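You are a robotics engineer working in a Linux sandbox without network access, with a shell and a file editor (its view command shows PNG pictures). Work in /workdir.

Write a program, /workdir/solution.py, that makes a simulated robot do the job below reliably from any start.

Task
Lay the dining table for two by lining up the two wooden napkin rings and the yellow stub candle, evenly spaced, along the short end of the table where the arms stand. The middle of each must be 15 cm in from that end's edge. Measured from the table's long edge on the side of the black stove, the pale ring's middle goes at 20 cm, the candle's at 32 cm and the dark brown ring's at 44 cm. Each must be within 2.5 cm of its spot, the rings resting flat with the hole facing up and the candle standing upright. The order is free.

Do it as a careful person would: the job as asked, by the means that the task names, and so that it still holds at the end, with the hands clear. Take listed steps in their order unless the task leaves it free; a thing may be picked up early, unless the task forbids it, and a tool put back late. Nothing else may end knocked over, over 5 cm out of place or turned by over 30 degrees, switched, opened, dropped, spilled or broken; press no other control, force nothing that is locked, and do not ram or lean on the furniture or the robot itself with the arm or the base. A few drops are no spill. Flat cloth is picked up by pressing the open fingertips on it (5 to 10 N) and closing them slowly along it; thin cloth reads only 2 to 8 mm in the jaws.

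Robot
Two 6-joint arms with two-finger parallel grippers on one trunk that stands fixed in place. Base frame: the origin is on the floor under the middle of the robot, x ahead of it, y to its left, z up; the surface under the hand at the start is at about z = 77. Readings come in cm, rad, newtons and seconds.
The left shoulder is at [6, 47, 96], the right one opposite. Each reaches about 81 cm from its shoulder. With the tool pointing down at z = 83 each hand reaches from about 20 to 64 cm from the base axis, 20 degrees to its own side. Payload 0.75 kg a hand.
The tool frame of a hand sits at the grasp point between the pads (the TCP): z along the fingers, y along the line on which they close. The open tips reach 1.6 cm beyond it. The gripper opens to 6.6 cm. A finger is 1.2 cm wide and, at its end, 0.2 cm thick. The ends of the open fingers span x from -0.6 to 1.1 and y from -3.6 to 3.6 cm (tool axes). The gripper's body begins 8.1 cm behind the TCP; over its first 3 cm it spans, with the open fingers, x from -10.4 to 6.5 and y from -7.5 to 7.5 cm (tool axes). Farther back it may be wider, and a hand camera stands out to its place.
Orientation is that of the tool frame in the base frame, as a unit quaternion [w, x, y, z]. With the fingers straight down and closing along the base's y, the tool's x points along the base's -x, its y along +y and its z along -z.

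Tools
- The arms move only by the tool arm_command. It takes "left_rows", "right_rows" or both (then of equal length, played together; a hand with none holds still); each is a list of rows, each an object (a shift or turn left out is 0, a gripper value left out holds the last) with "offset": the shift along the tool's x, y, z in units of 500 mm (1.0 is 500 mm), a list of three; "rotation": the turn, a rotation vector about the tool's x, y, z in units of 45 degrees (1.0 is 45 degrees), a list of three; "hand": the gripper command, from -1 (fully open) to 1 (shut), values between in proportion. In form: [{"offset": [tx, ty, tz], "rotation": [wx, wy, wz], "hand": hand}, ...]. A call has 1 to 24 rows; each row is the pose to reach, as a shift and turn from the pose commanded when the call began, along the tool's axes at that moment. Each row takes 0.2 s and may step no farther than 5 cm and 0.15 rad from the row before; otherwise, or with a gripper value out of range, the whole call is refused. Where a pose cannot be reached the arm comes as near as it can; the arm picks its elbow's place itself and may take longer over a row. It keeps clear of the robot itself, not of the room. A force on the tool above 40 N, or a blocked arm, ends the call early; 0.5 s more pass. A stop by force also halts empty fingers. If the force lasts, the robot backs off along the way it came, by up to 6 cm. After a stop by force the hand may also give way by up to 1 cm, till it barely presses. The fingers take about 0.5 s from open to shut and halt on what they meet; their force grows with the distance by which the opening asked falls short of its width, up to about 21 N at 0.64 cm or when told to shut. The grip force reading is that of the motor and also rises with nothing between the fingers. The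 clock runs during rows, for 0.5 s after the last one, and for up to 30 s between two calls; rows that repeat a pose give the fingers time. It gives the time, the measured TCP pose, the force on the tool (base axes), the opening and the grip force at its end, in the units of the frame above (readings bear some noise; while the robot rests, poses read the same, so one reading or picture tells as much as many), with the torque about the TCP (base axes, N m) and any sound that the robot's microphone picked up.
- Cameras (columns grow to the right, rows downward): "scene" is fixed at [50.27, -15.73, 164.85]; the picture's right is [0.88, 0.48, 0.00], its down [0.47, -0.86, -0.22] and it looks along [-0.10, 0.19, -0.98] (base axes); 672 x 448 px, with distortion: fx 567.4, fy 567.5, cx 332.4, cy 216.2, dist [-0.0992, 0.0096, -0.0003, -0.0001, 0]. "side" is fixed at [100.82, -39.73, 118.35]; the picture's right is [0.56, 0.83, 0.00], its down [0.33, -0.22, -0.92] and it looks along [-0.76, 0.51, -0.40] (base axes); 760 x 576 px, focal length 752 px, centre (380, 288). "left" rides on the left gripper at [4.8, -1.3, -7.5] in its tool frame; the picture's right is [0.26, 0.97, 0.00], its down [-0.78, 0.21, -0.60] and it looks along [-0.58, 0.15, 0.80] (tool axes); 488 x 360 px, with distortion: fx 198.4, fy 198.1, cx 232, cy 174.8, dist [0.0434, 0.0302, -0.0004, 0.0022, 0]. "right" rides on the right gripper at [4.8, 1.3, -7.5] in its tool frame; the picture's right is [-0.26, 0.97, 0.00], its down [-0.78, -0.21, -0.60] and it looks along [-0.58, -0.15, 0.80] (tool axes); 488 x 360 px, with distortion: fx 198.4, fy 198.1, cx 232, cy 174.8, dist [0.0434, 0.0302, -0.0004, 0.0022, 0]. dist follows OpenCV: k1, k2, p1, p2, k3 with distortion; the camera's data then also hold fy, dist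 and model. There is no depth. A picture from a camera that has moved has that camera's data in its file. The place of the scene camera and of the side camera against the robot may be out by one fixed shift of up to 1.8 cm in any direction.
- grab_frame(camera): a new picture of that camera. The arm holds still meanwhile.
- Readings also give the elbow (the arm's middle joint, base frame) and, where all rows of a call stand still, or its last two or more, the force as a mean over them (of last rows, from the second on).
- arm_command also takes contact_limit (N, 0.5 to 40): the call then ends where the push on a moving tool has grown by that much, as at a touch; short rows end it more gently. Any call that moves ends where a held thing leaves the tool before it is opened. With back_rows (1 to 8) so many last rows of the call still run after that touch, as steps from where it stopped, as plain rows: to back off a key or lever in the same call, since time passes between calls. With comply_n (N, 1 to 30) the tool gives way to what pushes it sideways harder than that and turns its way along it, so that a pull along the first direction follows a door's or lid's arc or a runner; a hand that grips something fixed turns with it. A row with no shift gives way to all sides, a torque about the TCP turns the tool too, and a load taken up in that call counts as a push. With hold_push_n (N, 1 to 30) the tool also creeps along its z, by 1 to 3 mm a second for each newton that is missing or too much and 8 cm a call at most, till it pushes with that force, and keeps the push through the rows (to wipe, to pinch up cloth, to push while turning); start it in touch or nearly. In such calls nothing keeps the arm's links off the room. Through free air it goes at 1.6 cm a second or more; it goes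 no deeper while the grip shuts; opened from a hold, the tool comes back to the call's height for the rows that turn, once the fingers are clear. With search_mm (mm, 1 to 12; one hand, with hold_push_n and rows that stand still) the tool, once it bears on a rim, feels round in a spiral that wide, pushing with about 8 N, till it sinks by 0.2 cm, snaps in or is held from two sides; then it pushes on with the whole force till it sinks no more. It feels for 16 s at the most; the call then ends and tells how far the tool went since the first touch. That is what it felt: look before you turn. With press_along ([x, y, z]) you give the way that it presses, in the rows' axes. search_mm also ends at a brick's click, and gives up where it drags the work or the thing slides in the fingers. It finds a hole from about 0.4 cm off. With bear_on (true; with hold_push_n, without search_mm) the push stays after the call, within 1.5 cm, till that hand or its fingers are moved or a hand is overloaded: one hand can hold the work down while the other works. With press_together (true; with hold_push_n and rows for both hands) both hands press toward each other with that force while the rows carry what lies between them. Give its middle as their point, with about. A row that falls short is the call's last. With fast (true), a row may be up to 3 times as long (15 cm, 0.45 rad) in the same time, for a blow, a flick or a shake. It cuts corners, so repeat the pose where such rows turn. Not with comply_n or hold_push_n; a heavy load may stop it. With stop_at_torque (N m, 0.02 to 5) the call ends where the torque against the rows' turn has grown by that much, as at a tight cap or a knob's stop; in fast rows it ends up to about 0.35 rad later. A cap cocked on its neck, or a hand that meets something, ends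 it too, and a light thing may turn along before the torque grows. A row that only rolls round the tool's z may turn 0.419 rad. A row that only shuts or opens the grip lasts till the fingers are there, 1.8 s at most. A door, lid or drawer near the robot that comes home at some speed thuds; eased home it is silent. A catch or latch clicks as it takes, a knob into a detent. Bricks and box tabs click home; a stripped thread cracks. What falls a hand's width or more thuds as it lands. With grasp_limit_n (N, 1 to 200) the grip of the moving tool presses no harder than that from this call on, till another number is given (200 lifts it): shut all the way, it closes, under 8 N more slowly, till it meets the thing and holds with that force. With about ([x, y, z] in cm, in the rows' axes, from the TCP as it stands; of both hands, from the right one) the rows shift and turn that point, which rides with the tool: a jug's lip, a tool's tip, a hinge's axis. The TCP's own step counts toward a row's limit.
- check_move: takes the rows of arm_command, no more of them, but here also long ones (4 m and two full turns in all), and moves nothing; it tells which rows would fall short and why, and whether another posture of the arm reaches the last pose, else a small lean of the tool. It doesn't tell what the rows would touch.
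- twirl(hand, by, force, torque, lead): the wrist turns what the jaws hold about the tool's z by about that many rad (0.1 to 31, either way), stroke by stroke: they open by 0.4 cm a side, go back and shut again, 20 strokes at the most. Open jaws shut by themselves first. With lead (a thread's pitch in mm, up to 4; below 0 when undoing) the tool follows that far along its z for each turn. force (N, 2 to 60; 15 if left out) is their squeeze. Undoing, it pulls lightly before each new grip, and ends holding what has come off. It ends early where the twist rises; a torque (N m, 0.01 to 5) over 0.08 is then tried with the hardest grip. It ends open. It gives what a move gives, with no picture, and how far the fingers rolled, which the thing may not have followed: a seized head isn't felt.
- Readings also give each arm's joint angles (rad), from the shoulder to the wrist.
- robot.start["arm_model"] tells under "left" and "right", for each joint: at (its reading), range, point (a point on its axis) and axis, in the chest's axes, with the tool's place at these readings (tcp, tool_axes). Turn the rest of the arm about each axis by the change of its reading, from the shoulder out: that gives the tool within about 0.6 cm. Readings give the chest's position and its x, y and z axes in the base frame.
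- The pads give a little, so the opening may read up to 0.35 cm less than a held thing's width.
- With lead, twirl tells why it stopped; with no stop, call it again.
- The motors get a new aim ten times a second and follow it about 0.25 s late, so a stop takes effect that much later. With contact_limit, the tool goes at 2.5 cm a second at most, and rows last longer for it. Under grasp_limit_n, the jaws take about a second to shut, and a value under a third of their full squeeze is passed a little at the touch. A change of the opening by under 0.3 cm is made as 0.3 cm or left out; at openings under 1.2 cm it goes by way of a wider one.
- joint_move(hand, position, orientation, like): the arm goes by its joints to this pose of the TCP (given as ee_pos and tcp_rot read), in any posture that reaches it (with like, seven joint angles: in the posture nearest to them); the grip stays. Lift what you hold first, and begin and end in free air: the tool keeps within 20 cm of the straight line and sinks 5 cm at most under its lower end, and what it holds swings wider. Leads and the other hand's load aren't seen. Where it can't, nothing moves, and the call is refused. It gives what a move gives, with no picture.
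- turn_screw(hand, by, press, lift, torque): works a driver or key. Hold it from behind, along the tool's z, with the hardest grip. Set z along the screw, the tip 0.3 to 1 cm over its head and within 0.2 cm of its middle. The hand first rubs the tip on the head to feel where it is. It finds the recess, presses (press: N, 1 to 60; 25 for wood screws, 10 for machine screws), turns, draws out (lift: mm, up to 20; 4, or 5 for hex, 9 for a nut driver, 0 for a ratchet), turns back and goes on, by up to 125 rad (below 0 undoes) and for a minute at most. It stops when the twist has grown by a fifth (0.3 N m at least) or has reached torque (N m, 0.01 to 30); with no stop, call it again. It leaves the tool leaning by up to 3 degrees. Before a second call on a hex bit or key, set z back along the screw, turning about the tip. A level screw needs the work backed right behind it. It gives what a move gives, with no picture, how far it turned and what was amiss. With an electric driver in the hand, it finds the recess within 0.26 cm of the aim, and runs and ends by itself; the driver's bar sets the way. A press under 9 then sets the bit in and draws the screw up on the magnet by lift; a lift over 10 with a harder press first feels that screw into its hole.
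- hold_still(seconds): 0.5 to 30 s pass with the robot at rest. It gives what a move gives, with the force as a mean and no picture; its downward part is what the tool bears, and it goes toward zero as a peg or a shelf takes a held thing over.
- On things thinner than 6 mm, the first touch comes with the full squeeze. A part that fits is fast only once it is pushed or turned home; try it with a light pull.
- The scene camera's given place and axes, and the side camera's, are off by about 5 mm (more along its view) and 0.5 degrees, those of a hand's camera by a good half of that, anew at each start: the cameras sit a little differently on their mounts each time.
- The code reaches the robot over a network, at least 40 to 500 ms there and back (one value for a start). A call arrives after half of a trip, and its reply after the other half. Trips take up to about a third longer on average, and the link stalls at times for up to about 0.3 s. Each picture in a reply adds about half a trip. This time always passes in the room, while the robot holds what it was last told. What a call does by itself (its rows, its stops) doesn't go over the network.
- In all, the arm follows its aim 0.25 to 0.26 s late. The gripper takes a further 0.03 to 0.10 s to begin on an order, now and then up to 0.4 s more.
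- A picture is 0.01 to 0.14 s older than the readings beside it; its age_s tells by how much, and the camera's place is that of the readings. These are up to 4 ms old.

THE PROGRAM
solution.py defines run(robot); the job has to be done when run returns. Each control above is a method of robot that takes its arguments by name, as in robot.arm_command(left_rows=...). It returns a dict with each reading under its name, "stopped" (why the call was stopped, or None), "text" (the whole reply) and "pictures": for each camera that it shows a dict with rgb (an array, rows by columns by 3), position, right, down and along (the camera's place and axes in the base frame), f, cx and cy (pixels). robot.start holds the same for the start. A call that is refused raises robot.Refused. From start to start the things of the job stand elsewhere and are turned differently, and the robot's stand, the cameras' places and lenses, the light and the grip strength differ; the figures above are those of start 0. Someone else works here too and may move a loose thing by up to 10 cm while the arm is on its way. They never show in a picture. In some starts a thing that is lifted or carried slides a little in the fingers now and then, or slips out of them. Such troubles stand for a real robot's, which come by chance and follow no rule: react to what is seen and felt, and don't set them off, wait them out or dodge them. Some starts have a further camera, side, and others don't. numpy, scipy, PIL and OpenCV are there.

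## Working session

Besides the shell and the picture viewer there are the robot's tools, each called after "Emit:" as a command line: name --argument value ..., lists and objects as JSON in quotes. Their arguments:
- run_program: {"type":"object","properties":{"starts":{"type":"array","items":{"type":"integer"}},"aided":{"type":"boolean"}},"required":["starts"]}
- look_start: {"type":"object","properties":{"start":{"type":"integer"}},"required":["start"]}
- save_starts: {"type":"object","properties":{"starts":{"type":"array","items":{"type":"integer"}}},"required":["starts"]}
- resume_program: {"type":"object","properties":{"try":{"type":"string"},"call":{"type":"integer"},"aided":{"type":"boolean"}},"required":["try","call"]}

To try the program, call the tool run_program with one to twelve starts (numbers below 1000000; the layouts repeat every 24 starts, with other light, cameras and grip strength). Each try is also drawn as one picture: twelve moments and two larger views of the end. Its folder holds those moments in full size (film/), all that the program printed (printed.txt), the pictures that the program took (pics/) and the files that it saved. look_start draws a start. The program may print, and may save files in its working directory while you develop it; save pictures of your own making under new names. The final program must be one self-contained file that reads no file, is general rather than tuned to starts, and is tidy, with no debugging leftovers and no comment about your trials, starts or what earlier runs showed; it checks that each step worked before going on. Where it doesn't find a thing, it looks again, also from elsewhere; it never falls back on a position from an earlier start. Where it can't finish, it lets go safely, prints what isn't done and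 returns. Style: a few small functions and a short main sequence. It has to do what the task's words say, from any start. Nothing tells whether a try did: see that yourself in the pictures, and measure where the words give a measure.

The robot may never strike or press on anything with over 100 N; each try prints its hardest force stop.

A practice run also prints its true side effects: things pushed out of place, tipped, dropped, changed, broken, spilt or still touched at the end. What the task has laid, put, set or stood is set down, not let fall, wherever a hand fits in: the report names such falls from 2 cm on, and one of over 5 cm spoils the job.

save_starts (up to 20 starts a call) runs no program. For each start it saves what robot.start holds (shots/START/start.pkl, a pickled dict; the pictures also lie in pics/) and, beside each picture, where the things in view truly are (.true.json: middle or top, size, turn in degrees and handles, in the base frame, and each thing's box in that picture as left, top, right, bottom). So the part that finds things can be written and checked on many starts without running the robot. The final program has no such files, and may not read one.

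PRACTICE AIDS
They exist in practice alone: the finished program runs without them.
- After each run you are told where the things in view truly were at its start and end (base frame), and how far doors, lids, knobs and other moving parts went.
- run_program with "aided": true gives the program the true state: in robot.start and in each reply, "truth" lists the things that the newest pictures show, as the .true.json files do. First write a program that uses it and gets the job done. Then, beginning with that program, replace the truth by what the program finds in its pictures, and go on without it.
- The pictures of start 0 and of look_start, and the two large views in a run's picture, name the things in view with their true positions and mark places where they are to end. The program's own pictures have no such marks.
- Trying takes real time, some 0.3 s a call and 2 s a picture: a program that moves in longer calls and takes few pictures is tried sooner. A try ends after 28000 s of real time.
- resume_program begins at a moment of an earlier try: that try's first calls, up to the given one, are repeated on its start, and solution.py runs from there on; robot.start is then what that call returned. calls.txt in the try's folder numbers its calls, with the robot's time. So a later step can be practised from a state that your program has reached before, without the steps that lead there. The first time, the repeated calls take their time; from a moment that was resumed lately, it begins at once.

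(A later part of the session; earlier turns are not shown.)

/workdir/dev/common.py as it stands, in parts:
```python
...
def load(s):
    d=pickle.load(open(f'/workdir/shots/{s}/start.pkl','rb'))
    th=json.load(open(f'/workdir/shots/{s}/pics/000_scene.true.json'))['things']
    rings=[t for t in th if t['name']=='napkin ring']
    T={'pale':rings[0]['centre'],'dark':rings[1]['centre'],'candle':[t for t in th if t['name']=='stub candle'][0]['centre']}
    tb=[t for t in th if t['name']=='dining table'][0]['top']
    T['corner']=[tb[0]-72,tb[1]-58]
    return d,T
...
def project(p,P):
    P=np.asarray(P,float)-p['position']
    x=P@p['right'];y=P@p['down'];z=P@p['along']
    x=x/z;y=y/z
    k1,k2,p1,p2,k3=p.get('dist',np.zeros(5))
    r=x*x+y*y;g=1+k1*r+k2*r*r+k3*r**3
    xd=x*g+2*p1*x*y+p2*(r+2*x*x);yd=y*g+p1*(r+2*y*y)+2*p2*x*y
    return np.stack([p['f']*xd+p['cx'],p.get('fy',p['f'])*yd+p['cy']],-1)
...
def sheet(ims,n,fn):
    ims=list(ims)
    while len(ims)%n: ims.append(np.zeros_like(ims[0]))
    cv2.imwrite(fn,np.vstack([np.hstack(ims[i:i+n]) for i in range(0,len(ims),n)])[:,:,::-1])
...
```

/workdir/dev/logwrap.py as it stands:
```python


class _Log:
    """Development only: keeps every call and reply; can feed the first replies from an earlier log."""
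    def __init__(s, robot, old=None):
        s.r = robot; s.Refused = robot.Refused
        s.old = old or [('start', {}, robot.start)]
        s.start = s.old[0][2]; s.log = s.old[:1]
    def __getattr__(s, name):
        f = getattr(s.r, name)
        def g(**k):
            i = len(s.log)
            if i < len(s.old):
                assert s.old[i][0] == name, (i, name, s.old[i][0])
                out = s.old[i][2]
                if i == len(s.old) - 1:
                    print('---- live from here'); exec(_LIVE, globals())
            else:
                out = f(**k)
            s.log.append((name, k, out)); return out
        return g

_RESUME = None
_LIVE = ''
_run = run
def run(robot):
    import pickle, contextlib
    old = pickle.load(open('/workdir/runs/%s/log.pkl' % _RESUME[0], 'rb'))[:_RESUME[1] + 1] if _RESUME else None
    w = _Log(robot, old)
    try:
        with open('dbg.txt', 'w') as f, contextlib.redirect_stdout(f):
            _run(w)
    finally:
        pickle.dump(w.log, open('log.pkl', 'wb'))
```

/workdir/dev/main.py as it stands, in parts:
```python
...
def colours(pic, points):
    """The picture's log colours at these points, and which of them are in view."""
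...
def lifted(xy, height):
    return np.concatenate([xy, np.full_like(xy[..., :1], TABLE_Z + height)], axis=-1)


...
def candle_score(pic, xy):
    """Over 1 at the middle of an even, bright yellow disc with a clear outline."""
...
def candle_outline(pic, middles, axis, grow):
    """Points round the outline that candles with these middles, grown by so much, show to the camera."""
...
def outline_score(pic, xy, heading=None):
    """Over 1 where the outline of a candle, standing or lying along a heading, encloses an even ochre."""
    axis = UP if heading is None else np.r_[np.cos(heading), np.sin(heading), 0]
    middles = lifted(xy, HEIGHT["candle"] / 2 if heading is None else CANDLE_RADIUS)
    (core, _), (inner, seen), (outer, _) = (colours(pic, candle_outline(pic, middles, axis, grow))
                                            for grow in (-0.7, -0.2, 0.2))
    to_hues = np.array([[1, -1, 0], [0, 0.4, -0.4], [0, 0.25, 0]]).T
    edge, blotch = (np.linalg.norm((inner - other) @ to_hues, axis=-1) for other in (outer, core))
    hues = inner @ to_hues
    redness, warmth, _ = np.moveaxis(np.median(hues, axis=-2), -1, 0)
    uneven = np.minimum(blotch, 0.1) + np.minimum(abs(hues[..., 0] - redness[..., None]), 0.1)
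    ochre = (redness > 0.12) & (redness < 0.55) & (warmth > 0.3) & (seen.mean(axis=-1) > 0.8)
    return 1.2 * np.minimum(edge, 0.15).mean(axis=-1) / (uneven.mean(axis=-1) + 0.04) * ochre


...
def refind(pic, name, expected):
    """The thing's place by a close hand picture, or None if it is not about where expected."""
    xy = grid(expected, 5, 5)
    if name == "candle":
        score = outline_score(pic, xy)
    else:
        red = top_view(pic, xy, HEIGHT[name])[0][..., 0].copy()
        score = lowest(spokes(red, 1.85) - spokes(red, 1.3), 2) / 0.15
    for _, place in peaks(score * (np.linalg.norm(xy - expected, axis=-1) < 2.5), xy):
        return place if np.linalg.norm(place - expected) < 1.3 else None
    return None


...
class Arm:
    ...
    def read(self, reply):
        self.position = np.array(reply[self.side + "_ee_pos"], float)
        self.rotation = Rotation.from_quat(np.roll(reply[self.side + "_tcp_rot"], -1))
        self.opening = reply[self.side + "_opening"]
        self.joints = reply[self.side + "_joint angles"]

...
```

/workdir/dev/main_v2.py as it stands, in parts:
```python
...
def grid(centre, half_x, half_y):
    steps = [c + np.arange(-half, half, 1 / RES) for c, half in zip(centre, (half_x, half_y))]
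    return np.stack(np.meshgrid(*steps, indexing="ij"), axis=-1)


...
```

```bash
cd /workdir/dev; cat p2.py; echo; cat t21.py; echo; cat scenes.py; echo; cat t23.py; ls ../runs; ls ../runs/009_start8 ../runs/009_start8/pics | head -60
```

```text
from p1 import *
rng=np.random.default_rng(int(sys.argv[1])); R=[]
for s in [26]+[s for s in starts() if s<24]:
    d,T=load(s); rb=types.SimpleNamespace(start=d); arms=[Arm(rb,'left'),Arm(rb,'right')]
    tb=TT(T['corner']); things={n:np.array(T[n.split()[0]][:2]) for n in FROM_SIDE}
    things['pale ring']=tb.spot('pale ring'); things['dark ring']=tb.spot('dark ring')
    while True:
        p=things['candle']+rng.uniform()*(tb.spot('candle')-things['candle'])+rng.normal(0,3,2)
        if all(np.linalg.norm(p-things[k])>7 for k in('pale ring','dark ring')): break
    things['candle']=p; h=rng.uniform(-np.pi,np.pi); out=f'{s:2d} {(p-tb.corner).round()} h{np.degrees(h):4.0f}'
    for it in range(5):
        m=plan_righting(arms,h,things,tb); up=abs(m.pick[4]-m.drop[4])>0.1
        out+=f' | {m.arm.side[0]} c{m.cost:3.0f} t{np.degrees(m.pick[4]):3.0f} y{np.degrees(m.pick[3]-m.arm.bearing(m.pick)):4.0f}{np.degrees(m.drop[3]-m.arm.bearing(m.drop)):5.0f}'+(' UP' if up else '')
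        if up: break
        h=wrapped(h+m.drop[3]-m.pick[3]); things['candle']=tb.spot('candle')
    print(out)

from scenes import *
import time
E={n:[] for n in FROM_SIDE}; t=time.time(); N=0
for tag,p,T,c in items():
    th=things_in(p,Table(c,np.array([1.,0]))); N+=1
    for n in FROM_SIDE:
        if n not in th: print(tag,n,'missing')
        elif np.linalg.norm(th[n]-T[n][:2])>2.2: print(tag,n,'wrong',th[n].round(1),T[n])
print(N,(time.time()-t)/N)
D=[o for o in pickle.load(open('close.pkl','rb')) if 3.5<o['dist']<12.5]
for o in D:
    n='candle' if 'candle' in o['name'] else 'pale ring'
    f=refind(o['pic'],n,o['place'])
    if f is None or np.linalg.norm(f-o['place'])>0.6: print(o['tag'],n,o['ok'],f"d{o['dist']:.0f} t{o['tilt']:.0f}",None if f is None else (f-o['place']).round(1))
print(len(D))

from common import *
from main import *
def items(n0=7):
    """tag, scene picture, {name: true centre}, corner"""
    for s in starts():
        d,T=load(s); yield str(s),d['pictures']['scene'],{'pale ring':T['pale'],'dark ring':T['dark'],'candle':T['candle']},np.array(T['corner'])
    for tag,p,th,c in run_scenes(n0):
        r=[t['centre'] for t in th if t['name']=='napkin ring']; k=[t['centre'] for t in th if t['name']=='stub candle']
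        if len(r)==2 and k: yield tag,p,{'pale ring':r[0],'dark ring':r[1],'candle':k[0]},c
def crop(p,xy,h,label,half=6):
    v,_=top_view(p,grid(xy,half,half),h)
    n=int(2*half*RES)
    im=cv2.resize(np.clip(np.exp(v)-8,0,255).astype(np.uint8)[:n,:n][::-1,::-1],(130,130),interpolation=cv2.INTER_CUBIC)
    cv2.putText(im,label,(2,12),0,0.4,(0,255,255),1); return im

from scenes import *
import sys
log=pickle.load(open(sys.argv[1]+'/log.pkl','rb'))
ims=[]
for i,(n,k,o) in enumerate(log):
    if n=='grab_frame' and i>int(sys.argv[2]) and len(ims)<8:
        c=[t for t in truth_of(o) if t['name']=='stub candle']
        if c:
            print(i,k,c[0])
            p=o['pictures'][k['camera']]
            u,v=project(p,np.array(c[0]['centre'])); h=40
            im=cv2.getRectSubPix(p['rgb'],(2*h,2*h),(float(u),float(v))); ims.append(cv2.resize(im,(320,320),interpolation=cv2.INTER_CUBIC))
sheet(ims,4,'m1.png')
003_start0
007_start0
008_start15
008_start17
008_start26
008_start28
008_start46
008_start7
009_start11
009_start15
009_start26
009_start28
009_start3
009_start46
009_start5
009_start8
010_start8
011_start8
011_start9
012_start1
012_start10
012_start12
012_start13
012_start14
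012_start16
012_start18
012_start19
012_start20
012_start21
012_start4
012_start6
013_start23
013_start33
013_start39
013_start47
013_start52
013_start54
013_start70
013_start86
../runs/009_start8:
calls.txt
dbg.txt
film
film.png
log.pkl
pics
printed.txt
solution.py

../runs/009_start8/pics:
000_left.json
000_left.png
000_right.json
000_right.png
000_scene.json
000_scene.png
000_side.json
000_side.png
004_scene.json
004_scene.png
006_right.json
006_right.png
009_scene.json
009_scene.png
011_right.json
011_right.png
014_right.json
014_right.png
016_right.json
016_right.png
020_scene.json
020_scene.png
022_right.json
022_right.png
025_right.json
025_right.png
027_right.json
027_right.png
032_right.json
032_right.png
037_right.json
037_right.png
047_scene.json
047_scene.png
050_left.json
050_left.png
052_left.json
052_left.png
054_left.json
054_left.png
058_left.json
058_left.png
066_scene.json
066_scene.png
068_left.json
068_left.png
072_right.json
072_right.png
076_right.json
```

```bash
cd /workdir/dev; sed -n 445,470p main.py; sed -i 's/return 1.2 \* np.minimum(edge, 0.15)/return 1.3 * np.minimum(edge, 0.15)/' main.py; time python3 t21.py
```

```text
    row = costs.argmin()
    pick, drop = picks[row, pick_costs[row].argmin()], drops[row, drop_costs[row].argmin()]
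    carry_cost, via = best_carry(arm, pick, drop, others, table)
    return Move(costs[row] + carry_cost, arm, name, pick, via, drop)


def cheapest(moves):
    return min(moves, key=lambda move: move.cost)


def without(things, name):
    return {other: place for other, place in things.items() if other != name}


def plan_move(arms, name, target, things, table):
    """The cheapest Move of a thing to a target. The tilt is kept, so that the thing stays level."""
    def grips(arm, place):
        return grip_pose(name, place, arm.bearing(place) + SWINGS, TILTS[:, None])

    return cheapest(best_move(arm, name, grips(arm, things[name]), grips(arm, target), without(things, name), table)
                    for arm in arms)


def plan_righting(arms, heading, things, table):
    """The cheapest Move that stands the fallen candle on its spot, or lays it there better for that.

40 candle missing
99 candle missing
009_start8:53 candle missing
009_start8:83 candle missing
013_start54:14 candle missing
307 0.8039870137888756
start0:13 pale ring False d12 t17 None
start15:44 candle True d9 t50 [ 1.  -0.1]
start15:46 candle False d5 t50 None
start15:54 pale ring True d12 t40 None
start15:57 pale ring False d12 t40 None
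start17:13 pale ring False d11 t14 None
start17:25 candle True d10 t57 [ 1.2 -0.1]
start26:11 pale ring True d12 t30 None
start26:22 pale ring False d11 t25 None
start26:52 candle True d12 t56 [0.5 0.4]
start26:62 candle False d7 t54 [0.7 0.4]
start26:79 candle True d12 t9 None
start26:91 pale ring True d12 t10 None
start26:94 pale ring True d11 t9 None
start26:108 candle True d11 t10 None
start26:123 pale ring True d12 t9 None
start26:123 pale ring True d12 t9 None
start28:11 candle True d11 t30 None
start28:11 pale ring True d10 t30 None
start28:14 candle False d8 t30 None
start28:14 pale ring False d9 t30 None
start28:78 candle True d12 t35 None
start28:95 pale ring True d10 t44 None
start28:100 pale ring False d7 t43 None
start7:15 candle False d10 t27 None
start7:30 pale ring True d10 t35 None
start7:38 pale ring True d12 t37 None
start7:56 pale ring True d9 t21 [0.7 0.4]
start7:68 pale ring False d7 t21 None
101
real	4m8.440s
user	4m20.756s
sys	0m27.812s
```

```bash
cd /workdir/dev; grep -n "def candle_outline" -A 32 main_v2.py; cat > t24.py <<'E'
import pickle, numpy as np, main as A, main_v2 as B
D=[o for o in pickle.load(open('close.pkl','rb')) if 3.5<o['dist']<12.5 and 'candle' in o['name']]
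for o in D:
    xy=A.grid(o['place'],5,5); near=np.linalg.norm(xy-o['place'],axis=-1)
    out=[]
    for M in (A,B):
        s=M.outline_score(o['pic'],xy); s1=s*(near<2.5); b=np.unravel_index(s1.argmax(),s.shape)
        out.append(f"{s1.max():.2f} {(xy[b]-o['place']).round(1)} far {(s*(near>3)).max():.2f}")
    print(o['tag'],o['ok'],f"d{o['dist']:.0f} t{o['tilt']:.0f}",' | '.join(out))
E
python3 t24.py
```

```text
240:def candle_outline(pic, xy, grow):
241-    """Points round the outline that a candle at each place, grown by so much, shows to the camera."""
242-    x, y = (xy[..., k, None] - pic["position"][k] for k in (0, 1))
243-    tangent = np.pi / 2 + np.arcsin(np.minimum(CANDLE_RADIUS / np.hypot(x, y), 1))
244-    arc, wall = np.linspace(-0.7, 0.7, 6), np.linspace(0.1, 0.9, 6) * HEIGHT["candle"]
245-    turns = [arc * tangent, tangent + 0 * arc, -tangent + 0 * arc, np.pi + arc * (np.pi - tangent)]
246-    angles = np.arctan2(y, x) + np.concatenate(turns, axis=-1)
247-    heights = np.r_[np.full(6, HEIGHT["candle"] + grow), wall, wall, np.full(6, -grow)]
248-    level = xy[..., None, :] + (CANDLE_RADIUS + grow) * np.stack([np.cos(angles), np.sin(angles)], axis=-1)
249-    return np.concatenate([level, np.broadcast_to(TABLE_Z + heights, angles.shape)[..., None]], axis=-1)
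250-
251-
252-def close_candle_score(pic, xy):
253-    """Over 1 where a candle's outline encloses an even ochre. Works from the side, too."""
254-    (core, _), (inner, seen), (outer, _) = (colours(pic, candle_outline(pic, xy, grow))
255-                                            for grow in (-0.7, -0.2, 0.2))
256-    to_hues = np.array([[1, -1, 0], [0, 0.4, -0.4], [0, 0.25, 0]]).T
257-    edge, blotch = (np.linalg.norm((inner - other) @ to_hues, axis=-1) for other in (outer, core))
258-    hues = inner @ to_hues
259-    redness, warmth, _ = np.moveaxis(np.median(hues, axis=-2), -1, 0)
260-    uneven = np.minimum(blotch, 0.1) + np.minimum(abs(hues[..., 0] - redness[..., None]), 0.1)
261-    ochre = (redness > 0.12) & (redness < 0.55) & (warmth > 0.3) & (seen.mean(axis=-1) > 0.8)
262-    return 1.2 * np.minimum(edge, 0.15).mean(axis=-1) / (uneven.mean(axis=-1) + 0.04) * ochre
263-
264-
265-def peaks(score, xy):
266-    """Cell and middle of each peak of a score over 1, the highest first."""
267-    while score.max() > 1:
268-        best = np.unravel_index(score.argmax(), score.shape)
269-        distance = np.linalg.norm(xy - xy[best], axis=-1)
270-        weights = np.maximum(score - 0.7 * score[best], 0) * (distance < 0.7)
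271-        yield best, np.tensordot(weights, xy, 2) / weights.sum()
272-        score = score * (distance > 3.5)Traceback (most recent call last):
  File "/workdir/dev/t24.py", line 7, in <module>
    s=M.outline_score(o['pic'],xy); s1=s*(near<2.5); b=np.unravel_index(s1.argmax(),s.shape)
      ^^^^^^^^^^^^^^^
AttributeError: module 'main_v2' has no attribute 'outline_score'
```

```bash
cd /workdir/dev; sed -i 's/s=M.outline_score(o/s=(A.outline_score if M is A else B.close_candle_score)(o/' t24.py; python3 t24.py
```

```text
start0:40 True d11 t41 1.50 [0.  0.2] far 0.83 | 1.32 [0.2 0.2] far 0.79
start0:42 True d6 t40 1.51 [0.2 0.2] far 0.87 | 1.31 [0.2 0.2] far 0.78
start0:48 True d11 t40 1.60 [0.2 0.2] far 0.82 | 1.36 [0.  0.2] far 0.76
start0:50 True d6 t40 1.58 [0.  0.2] far 0.92 | 1.31 [-0.2  0.2] far 0.82
start0:56 True d11 t40 1.44 [0.2 0.4] far 0.80 | 1.30 [0.2 0.4] far 0.79
start0:58 True d6 t40 1.57 [0.4 0.4] far 0.91 | 1.38 [0.2 0.4] far 0.82
start0:64 True d11 t40 1.53 [-0.2  0.2] far 0.83 | 1.37 [-0.2  0.2] far 0.76
start0:66 True d6 t40 1.66 [0.4 0.2] far 0.93 | 1.43 [0.4 0.2] far 0.81
start0:72 True d11 t40 1.51 [0.  0.4] far 0.85 | 1.34 [0.  0.4] far 0.79
start0:74 True d6 t40 1.49 [0.4 0.4] far 0.89 | 1.32 [0.2 0.4] far 0.84
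start0:80 True d11 t40 1.61 [0.2 0.4] far 0.88 | 1.35 [0.2 0.2] far 0.75
start0:82 True d6 t40 1.56 [0.4 0.2] far 0.93 | 1.37 [0.4 0.2] far 0.79
start0:88 True d11 t40 1.46 [0.4 0.2] far 0.83 | 1.31 [0.2 0.2] far 0.76
start0:90 True d6 t39 1.63 [0.2 0.2] far 0.93 | 1.37 [0.  0.2] far 0.82
start0:96 True d11 t40 1.47 [0.  0.4] far 0.83 | 1.37 [0.2 0.2] far 0.77
start0:98 True d6 t40 1.62 [0.2 0.4] far 0.84 | 1.35 [0.2 0.2] far 0.83
start15:44 True d9 t50 1.71 [ 1.2 -0.2] far 0.87 | 1.49 [ 1.4 -0.2] far 0.77
start15:46 False d5 t50 0.00 [-5. -5.] far 0.87 | 0.00 [-5. -5.] far 0.76
start15:52 True d11 t40 1.54 [0.  0.2] far 0.79 | 1.32 [0.4 0. ] far 0.66
start15:54 True d6 t40 1.60 [0.6 0.2] far 0.89 | 1.38 [0.6 0.2] far 0.80
start17:25 True d10 t57 1.31 [ 1.2 -0.2] far 0.97 | 1.24 [ 0.8 -0.2] far 0.91
start17:27 False d5 t57 1.41 [-0.4  0.2] far 1.16 | 1.27 [-0.4  0. ] far 0.94
start17:33 True d11 t57 1.45 [0.4 0. ] far 0.96 | 1.34 [0.6 0. ] far 0.86
start17:35 False d5 t57 1.51 [0.4 0.2] far 1.08 | 1.41 [0.  0.2] far 0.95
start26:52 True d12 t56 1.58 [0.6 0.4] far 1.04 | 1.40 [0.6 0.6] far 0.89
start26:54 False d7 t54 1.45 [0.2 0.4] far 1.24 | 1.35 [0.6 0.6] far 1.01
start26:60 True d12 t54 1.60 [0.2 0.2] far 1.04 | 1.42 [0.2 0.2] far 0.91
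start26:62 False d7 t54 1.56 [0.6 0.4] far 1.13 | 1.35 [0.6 0.4] far 0.97
start26:79 True d12 t9 1.27 [1.2 1.4] far 0.90 | 1.16 [-0.2  0. ] far 0.80
start26:82 True d6 t10 1.26 [-0.2  0. ] far 0.86 | 1.19 [-0.2  0. ] far 0.80
start26:88 True d11 t10 1.23 [-0.2  0. ] far 0.96 | 1.16 [0.  0.2] far 0.79
start26:91 True d5 t10 1.24 [-0.4  0. ] far 0.86 | 1.13 [0. 0.] far 0.78
start26:108 True d11 t10 1.24 [1.4 1.4] far 0.89 | 1.16 [-0.2  0. ] far 0.81
start26:111 True d5 t10 1.23 [0. 0.] far 0.84 | 1.13 [0. 0.] far 0.76
start26:117 True d11 t9 1.28 [-0.2  0. ] far 0.81 | 1.20 [0.  0.2] far 0.74
start26:120 True d6 t10 1.27 [-0.2  0. ] far 1.00 | 1.16 [-0.4  0. ] far 0.88
start28:11 True d11 t30 0.90 [-0.2 -0.2] far 1.01 | 0.84 [ 0.  -0.4] far 0.88
start28:14 False d8 t30 0.79 [ 0.  -1.2] far 0.78 | 0.74 [ 0.  -1.2] far 0.80
start28:28 True d12 t20 1.26 [0. 0.] far 1.06 | 1.16 [0. 0.] far 0.92
start28:30 True d6 t19 1.32 [-0.2  0. ] far 1.04 | 1.20 [0. 0.] far 0.99
start28:36 True d12 t20 1.22 [0. 0.] far 1.03 | 1.19 [0.  0.2] far 0.94
start28:38 True d6 t19 1.31 [0. 0.] far 1.07 | 1.21 [0.  0.2] far 0.95
start28:78 True d12 t35 0.00 [-5. -5.] far 0.00 | 0.00 [-5. -5.] far 0.00
start7:12 True d12 t27 1.25 [0.2 0.4] far 1.01 | 1.15 [0.  0.2] far 0.94
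start7:15 False d10 t27 1.23 [0.8 1.4] far 1.16 | 1.09 [0.8 1.2] far 0.98
start7:53 True d11 t21 1.38 [-0.4  0.2] far 0.83 | 1.22 [-0.4  0.2] far 0.78
start7:56 True d6 t21 1.35 [0.  0.2] far 0.90 | 1.24 [0.  0.2] far 0.76
start7:62 True d12 t21 1.33 [-0.2  0.2] far 0.85 | 1.18 [-0.2  0.2] far 0.80
start7:65 True d6 t21 1.28 [-0.2  0.2] far 0.90 | 1.24 [0.  0.2] far 0.81
```

```bash
cd /workdir/dev; cat > t25.py <<'E'
import pickle, numpy as np, cv2, main as A
from common import sheet
D=[o for o in pickle.load(open('close.pkl','rb')) if 3.5<o['dist']<12.5 and 'candle' in o['name'] and o['tag'] in ('start26:79','start26:108','start7:12','start28:28')]
ims=[]
for o in D:
    p=o['pic']; xy=A.grid(o['place'],5,5); s=A.outline_score(p,xy); b=np.unravel_index(s.argmax(),s.shape)
    u,v=A.project(p,A.lifted(o['place'],2.75)); h=60;k=4
    im=cv2.resize(cv2.getRectSubPix(p['rgb'],(2*h,2*h),(float(u),float(v))),None,fx=k,fy=k,interpolation=cv2.INTER_CUBIC)
    for pl,col in ((o['place'],(0,255,0)),(xy[b],(255,0,255))):
        U,V=A.project(p,A.candle_outline(p,A.lifted(pl,2.75),A.UP,0))
        for a,c in zip(U,V): cv2.circle(im,(int((a-u+h)*k),int((c-v+h)*k)),2,col,-1)
    ims.append(im)
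sheet(ims,2,'m1.png')
E
python3 t25.py
```

```text
(no output)
```

View /workdir/dev/m1.png

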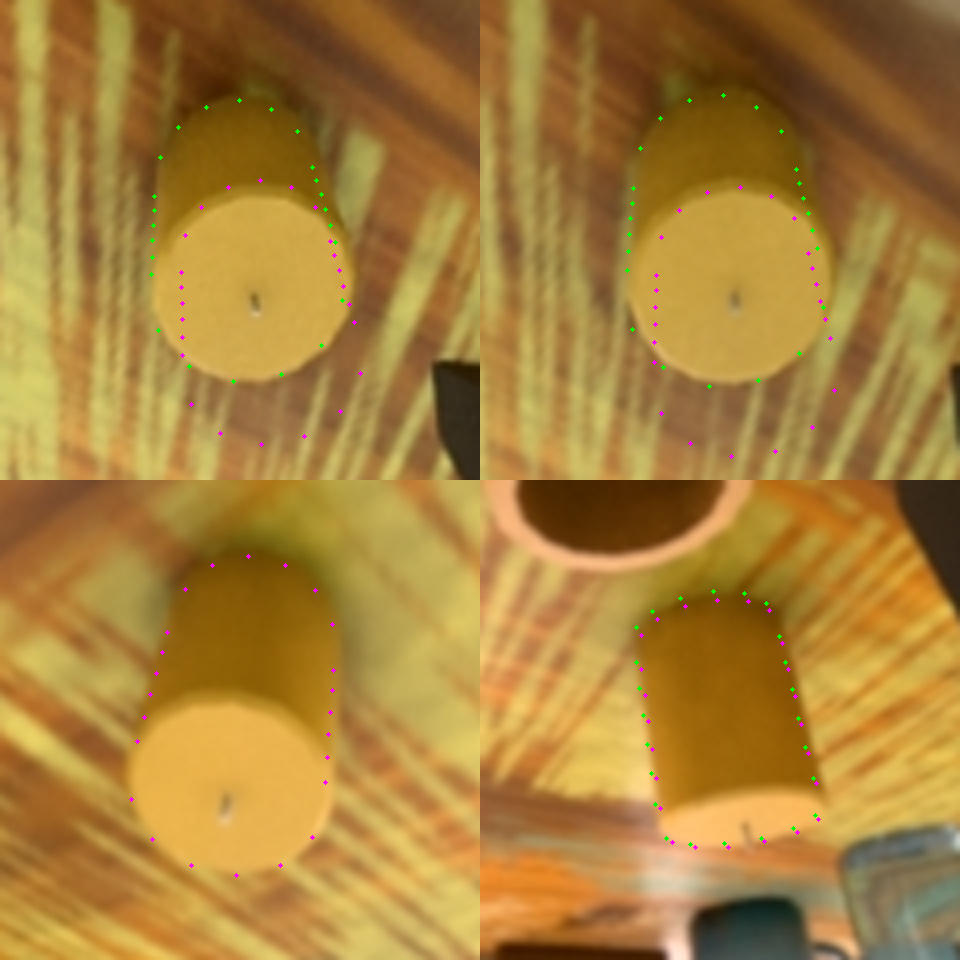

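```bash
cd /workdir/dev; cat > t26.py <<'E'
import pickle, numpy as np, cv2, main as A, itertools
bad={'start15:46','start28:11','start28:14','start28:78','start7:15','start15:44','start17:25'}
D=[o for o in pickle.load(open('close.pkl','rb')) if 3.5<o['dist']<12.5 and 'candle' in o['name'] and o['tag'] not in bad]
D=[o for i,o in enumerate(D) if not o['tag'].startswith('start0:') or i<4]
C=[]
for o in D:
    xy=A.grid(o['place'],5,5); m=A.lifted(xy,2.75)
    C.append((o,xy,[A.colours(o['pic'],A.candle_outline(o['pic'],m,A.UP,g)) for g in(-0.7,-0.2,0.2)]))
def score(c,bw,ww,cap,ecap,floor,wh):
    (core,_),(inner,seen),(outer,_)=c
    T=np.array([[1,-1,0],[0,ww,-ww],[0,bw,0]]).T
    edge,blotch=(np.linalg.norm((inner-o)@T,axis=-1) for o in(outer,core))
    h=inner@T; med=np.median(h,axis=-2)
    un=np.minimum(blotch,cap)+np.minimum(abs(h[...,0]-med[...,None,0]),cap)+wh*np.minimum(abs(h[...,1]-med[...,None,1]),cap)
    ochre=(med[...,0]>0.12)&(med[...,0]<0.55)&(med[...,1]>0.75*ww)&(seen.mean(-1)>0.8)
    return np.minimum(edge,ecap).mean(-1)/(un.mean(-1)+floor)*ochre
R=[]
for P in itertools.product((0.1,0.25),(0.2,0.4),(0.1,0.2,0.4),(0.08,0.15),(0.02,0.04),(0,0.5)):
    tr=[];fa=[];ne=[]
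    for o,xy,c in C:
        s=score(c,*P); d=np.linalg.norm(xy-o['place'],axis=-1)
        t=s[d<0.95].max(); tr.append(t); fa.append(s[d>3].max()); ne.append(t/s[(d>1.6)&(d<2.5)].max())
    R.append((min(ne),min(tr)/max(fa),min(tr),max(fa),np.median(fa),P))
for r in sorted(R,key=lambda r:-(r[0]*r[1]))[:12]: print(np.round(r[:5],2),r[5])
print([ (np.round(r[:5],2)) for r in R if r[5]==(0.25,0.4,0.1,0.15,0.04,0)])
E
time python3 t26.py
```

```text
[0.98 1.05 0.86 0.82 0.59] (0.25, 0.2, 0.2, 0.15, 0.04, 0)
[0.95 1.07 0.55 0.51 0.4 ] (0.1, 0.2, 0.2, 0.08, 0.04, 0)
[1.03 0.97 0.84 0.86 0.59] (0.1, 0.2, 0.2, 0.15, 0.04, 0)
[1.03 0.96 0.83 0.86 0.57] (0.1, 0.2, 0.4, 0.15, 0.04, 0)
[0.98 1.01 0.83 0.82 0.57] (0.25, 0.2, 0.4, 0.15, 0.04, 0)
[0.96 1.02 0.7  0.69 0.5 ] (0.1, 0.2, 0.2, 0.15, 0.04, 0.5)
[0.89 1.08 0.53 0.49 0.39] (0.25, 0.2, 0.2, 0.08, 0.04, 0)
[0.96 1.   0.69 0.69 0.49] (0.1, 0.2, 0.4, 0.15, 0.04, 0.5)
[0.98 0.98 0.58 0.59 0.45] (0.1, 0.2, 0.1, 0.08, 0.04, 0)
[1.   0.94 0.91 0.97 0.71] (0.1, 0.4, 0.1, 0.15, 0.04, 0)
[0.96 0.98 0.94 0.96 0.7 ] (0.25, 0.4, 0.1, 0.15, 0.04, 0)
[1.   0.94 0.92 0.98 0.69] (0.25, 0.2, 0.1, 0.15, 0.04, 0)
[array([0.96, 0.98, 0.94, 0.96, 0.7 ])]
real	0m20.130s
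user	0m20.003s
sys	0m0.174s
```

```bash
cd /workdir/dev; cat > t24.py <<'E'
import pickle, numpy as np, main as A
D=[o for o in pickle.load(open('close.pkl','rb')) if 3.5<o['dist']<12.5 and 'candle' in o['name']]
D=[o for i,o in enumerate(D) if not o['tag'].startswith('start0:') or i<4]
for o in D:
    xy=A.grid(o['place'],5,5); near=np.linalg.norm(xy-o['place'],axis=-1)
    out=[]
    for f in (A.outline_score,A.candle_score):
        s=f(o['pic'],xy); s1=s*(near<2.5); b=np.unravel_index(s1.argmax(),s.shape)
        out.append(f"{s1.max():.2f} {(xy[b]-o['place']).round(1)} far {(s*(near>3)).max():.2f}")
    print(o['tag'],o['ok'],f"d{o['dist']:.0f} t{o['tilt']:.0f}",' | '.join(out))
E
python3 t24.py
```

```text
start0:40 True d11 t41 1.50 [0.  0.2] far 0.83 | 1.34 [0.6 0.2] far 0.36
start0:42 True d6 t40 1.51 [0.2 0.2] far 0.87 | 0.82 [0. 0.] far 0.47
start0:48 True d11 t40 1.60 [0.2 0.2] far 0.82 | 1.31 [0.4 0. ] far 0.37
start0:50 True d6 t40 1.58 [0.  0.2] far 0.92 | 0.62 [0.2 0. ] far 0.49
start15:44 True d9 t50 1.71 [ 1.2 -0.2] far 0.87 | 1.68 [ 1.2 -0.2] far 0.43
start15:46 False d5 t50 0.00 [-5. -5.] far 0.87 | 0.35 [1.4 2. ] far 0.32
start15:52 True d11 t40 1.54 [0.  0.2] far 0.79 | 2.78 [0.4 0. ] far 0.30
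start15:54 True d6 t40 1.60 [0.6 0.2] far 0.89 | 1.22 [0.6 0.2] far 0.37
start17:25 True d10 t57 1.31 [ 1.2 -0.2] far 0.97 | 1.37 [ 1.2 -0.2] far 0.49
start17:27 False d5 t57 1.41 [-0.4  0.2] far 1.16 | 0.51 [2.4 0.6] far 0.38
start17:33 True d11 t57 1.45 [0.4 0. ] far 0.96 | 1.21 [1. 0.] far 0.31
start17:35 False d5 t57 1.51 [0.4 0.2] far 1.08 | 0.50 [2.4 0.6] far 0.40
start26:52 True d12 t56 1.58 [0.6 0.4] far 1.04 | 1.81 [0.2 0. ] far 0.49
start26:54 False d7 t54 1.45 [0.2 0.4] far 1.24 | 0.44 [-2.2 -1. ] far 0.52
start26:60 True d12 t54 1.60 [0.2 0.2] far 1.04 | 2.23 [0.2 0. ] far 0.43
start26:62 False d7 t54 1.56 [0.6 0.4] far 1.13 | 0.48 [-1.8 -1. ] far 0.37
start26:79 True d12 t9 1.27 [1.2 1.4] far 0.90 | 3.02 [0. 0.] far 0.32
start26:82 True d6 t10 1.26 [-0.2  0. ] far 0.86 | 0.60 [ 0.  -0.2] far 0.31
start26:88 True d11 t10 1.23 [-0.2  0. ] far 0.96 | 2.93 [-0.2  0.2] far 0.29
start26:91 True d5 t10 1.24 [-0.4  0. ] far 0.86 | 0.61 [ 0.  -0.2] far 0.35
start26:108 True d11 t10 1.24 [1.4 1.4] far 0.89 | 2.30 [-0.2  0. ] far 0.42
start26:111 True d5 t10 1.23 [0. 0.] far 0.84 | 0.64 [-0.2  0.2] far 0.29
start26:117 True d11 t9 1.28 [-0.2  0. ] far 0.81 | 2.59 [ 0.  -0.2] far 0.32
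start26:120 True d6 t10 1.27 [-0.2  0. ] far 1.00 | 0.69 [-0.2  0. ] far 0.31
start28:11 True d11 t30 0.90 [-0.2 -0.2] far 1.01 | 0.05 [2.  1.4] far 0.27
start28:14 False d8 t30 0.79 [ 0.  -1.2] far 0.78 | 0.33 [-1.6 -1.4] far 0.36
start28:28 True d12 t20 1.26 [0. 0.] far 1.06 | 2.76 [-0.2  0.2] far 0.35
start28:30 True d6 t19 1.32 [-0.2  0. ] far 1.04 | 0.89 [ 0.2 -0.2] far 0.33
start28:36 True d12 t20 1.22 [0. 0.] far 1.03 | 2.39 [-0.2  0.2] far 0.35
start28:38 True d6 t19 1.31 [0. 0.] far 1.07 | 0.80 [0.4 0. ] far 0.33
start28:78 True d12 t35 0.00 [-5. -5.] far 0.00 | 0.00 [-5. -5.] far 0.33
start7:12 True d12 t27 1.25 [0.2 0.4] far 1.01 | 0.72 [0.2 0.2] far 0.35
start7:15 False d10 t27 1.23 [0.8 1.4] far 1.16 | 0.39 [-1.2 -1. ] far 0.40
start7:53 True d11 t21 1.38 [-0.4  0.2] far 0.83 | 1.42 [-0.2  0.2] far 0.32
start7:56 True d6 t21 1.35 [0.  0.2] far 0.90 | 0.66 [0. 0.] far 0.37
start7:62 True d12 t21 1.33 [-0.2  0.2] far 0.85 | 1.20 [-0.2  0.2] far 0.27
start7:65 True d6 t21 1.28 [-0.2  0.2] far 0.90 | 0.65 [0. 0.] far 0.35
```

```bash
cd /workdir/dev; python3 - <<'E'
s=open('main.py').read()
s=s.replace("        score = outline_score(pic, xy)\n","        score = 0.8 * outline_score(pic, xy) + 0.4 * candle_score(pic, xy)\n")
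open('main.py','w').write(s)
E
cat main.py logwrap.py > ../solution.py; cp main.py main_v3.py; python3 -c "import ast;ast.parse(open('../solution.py').read())"
```

```text
(no output)
```

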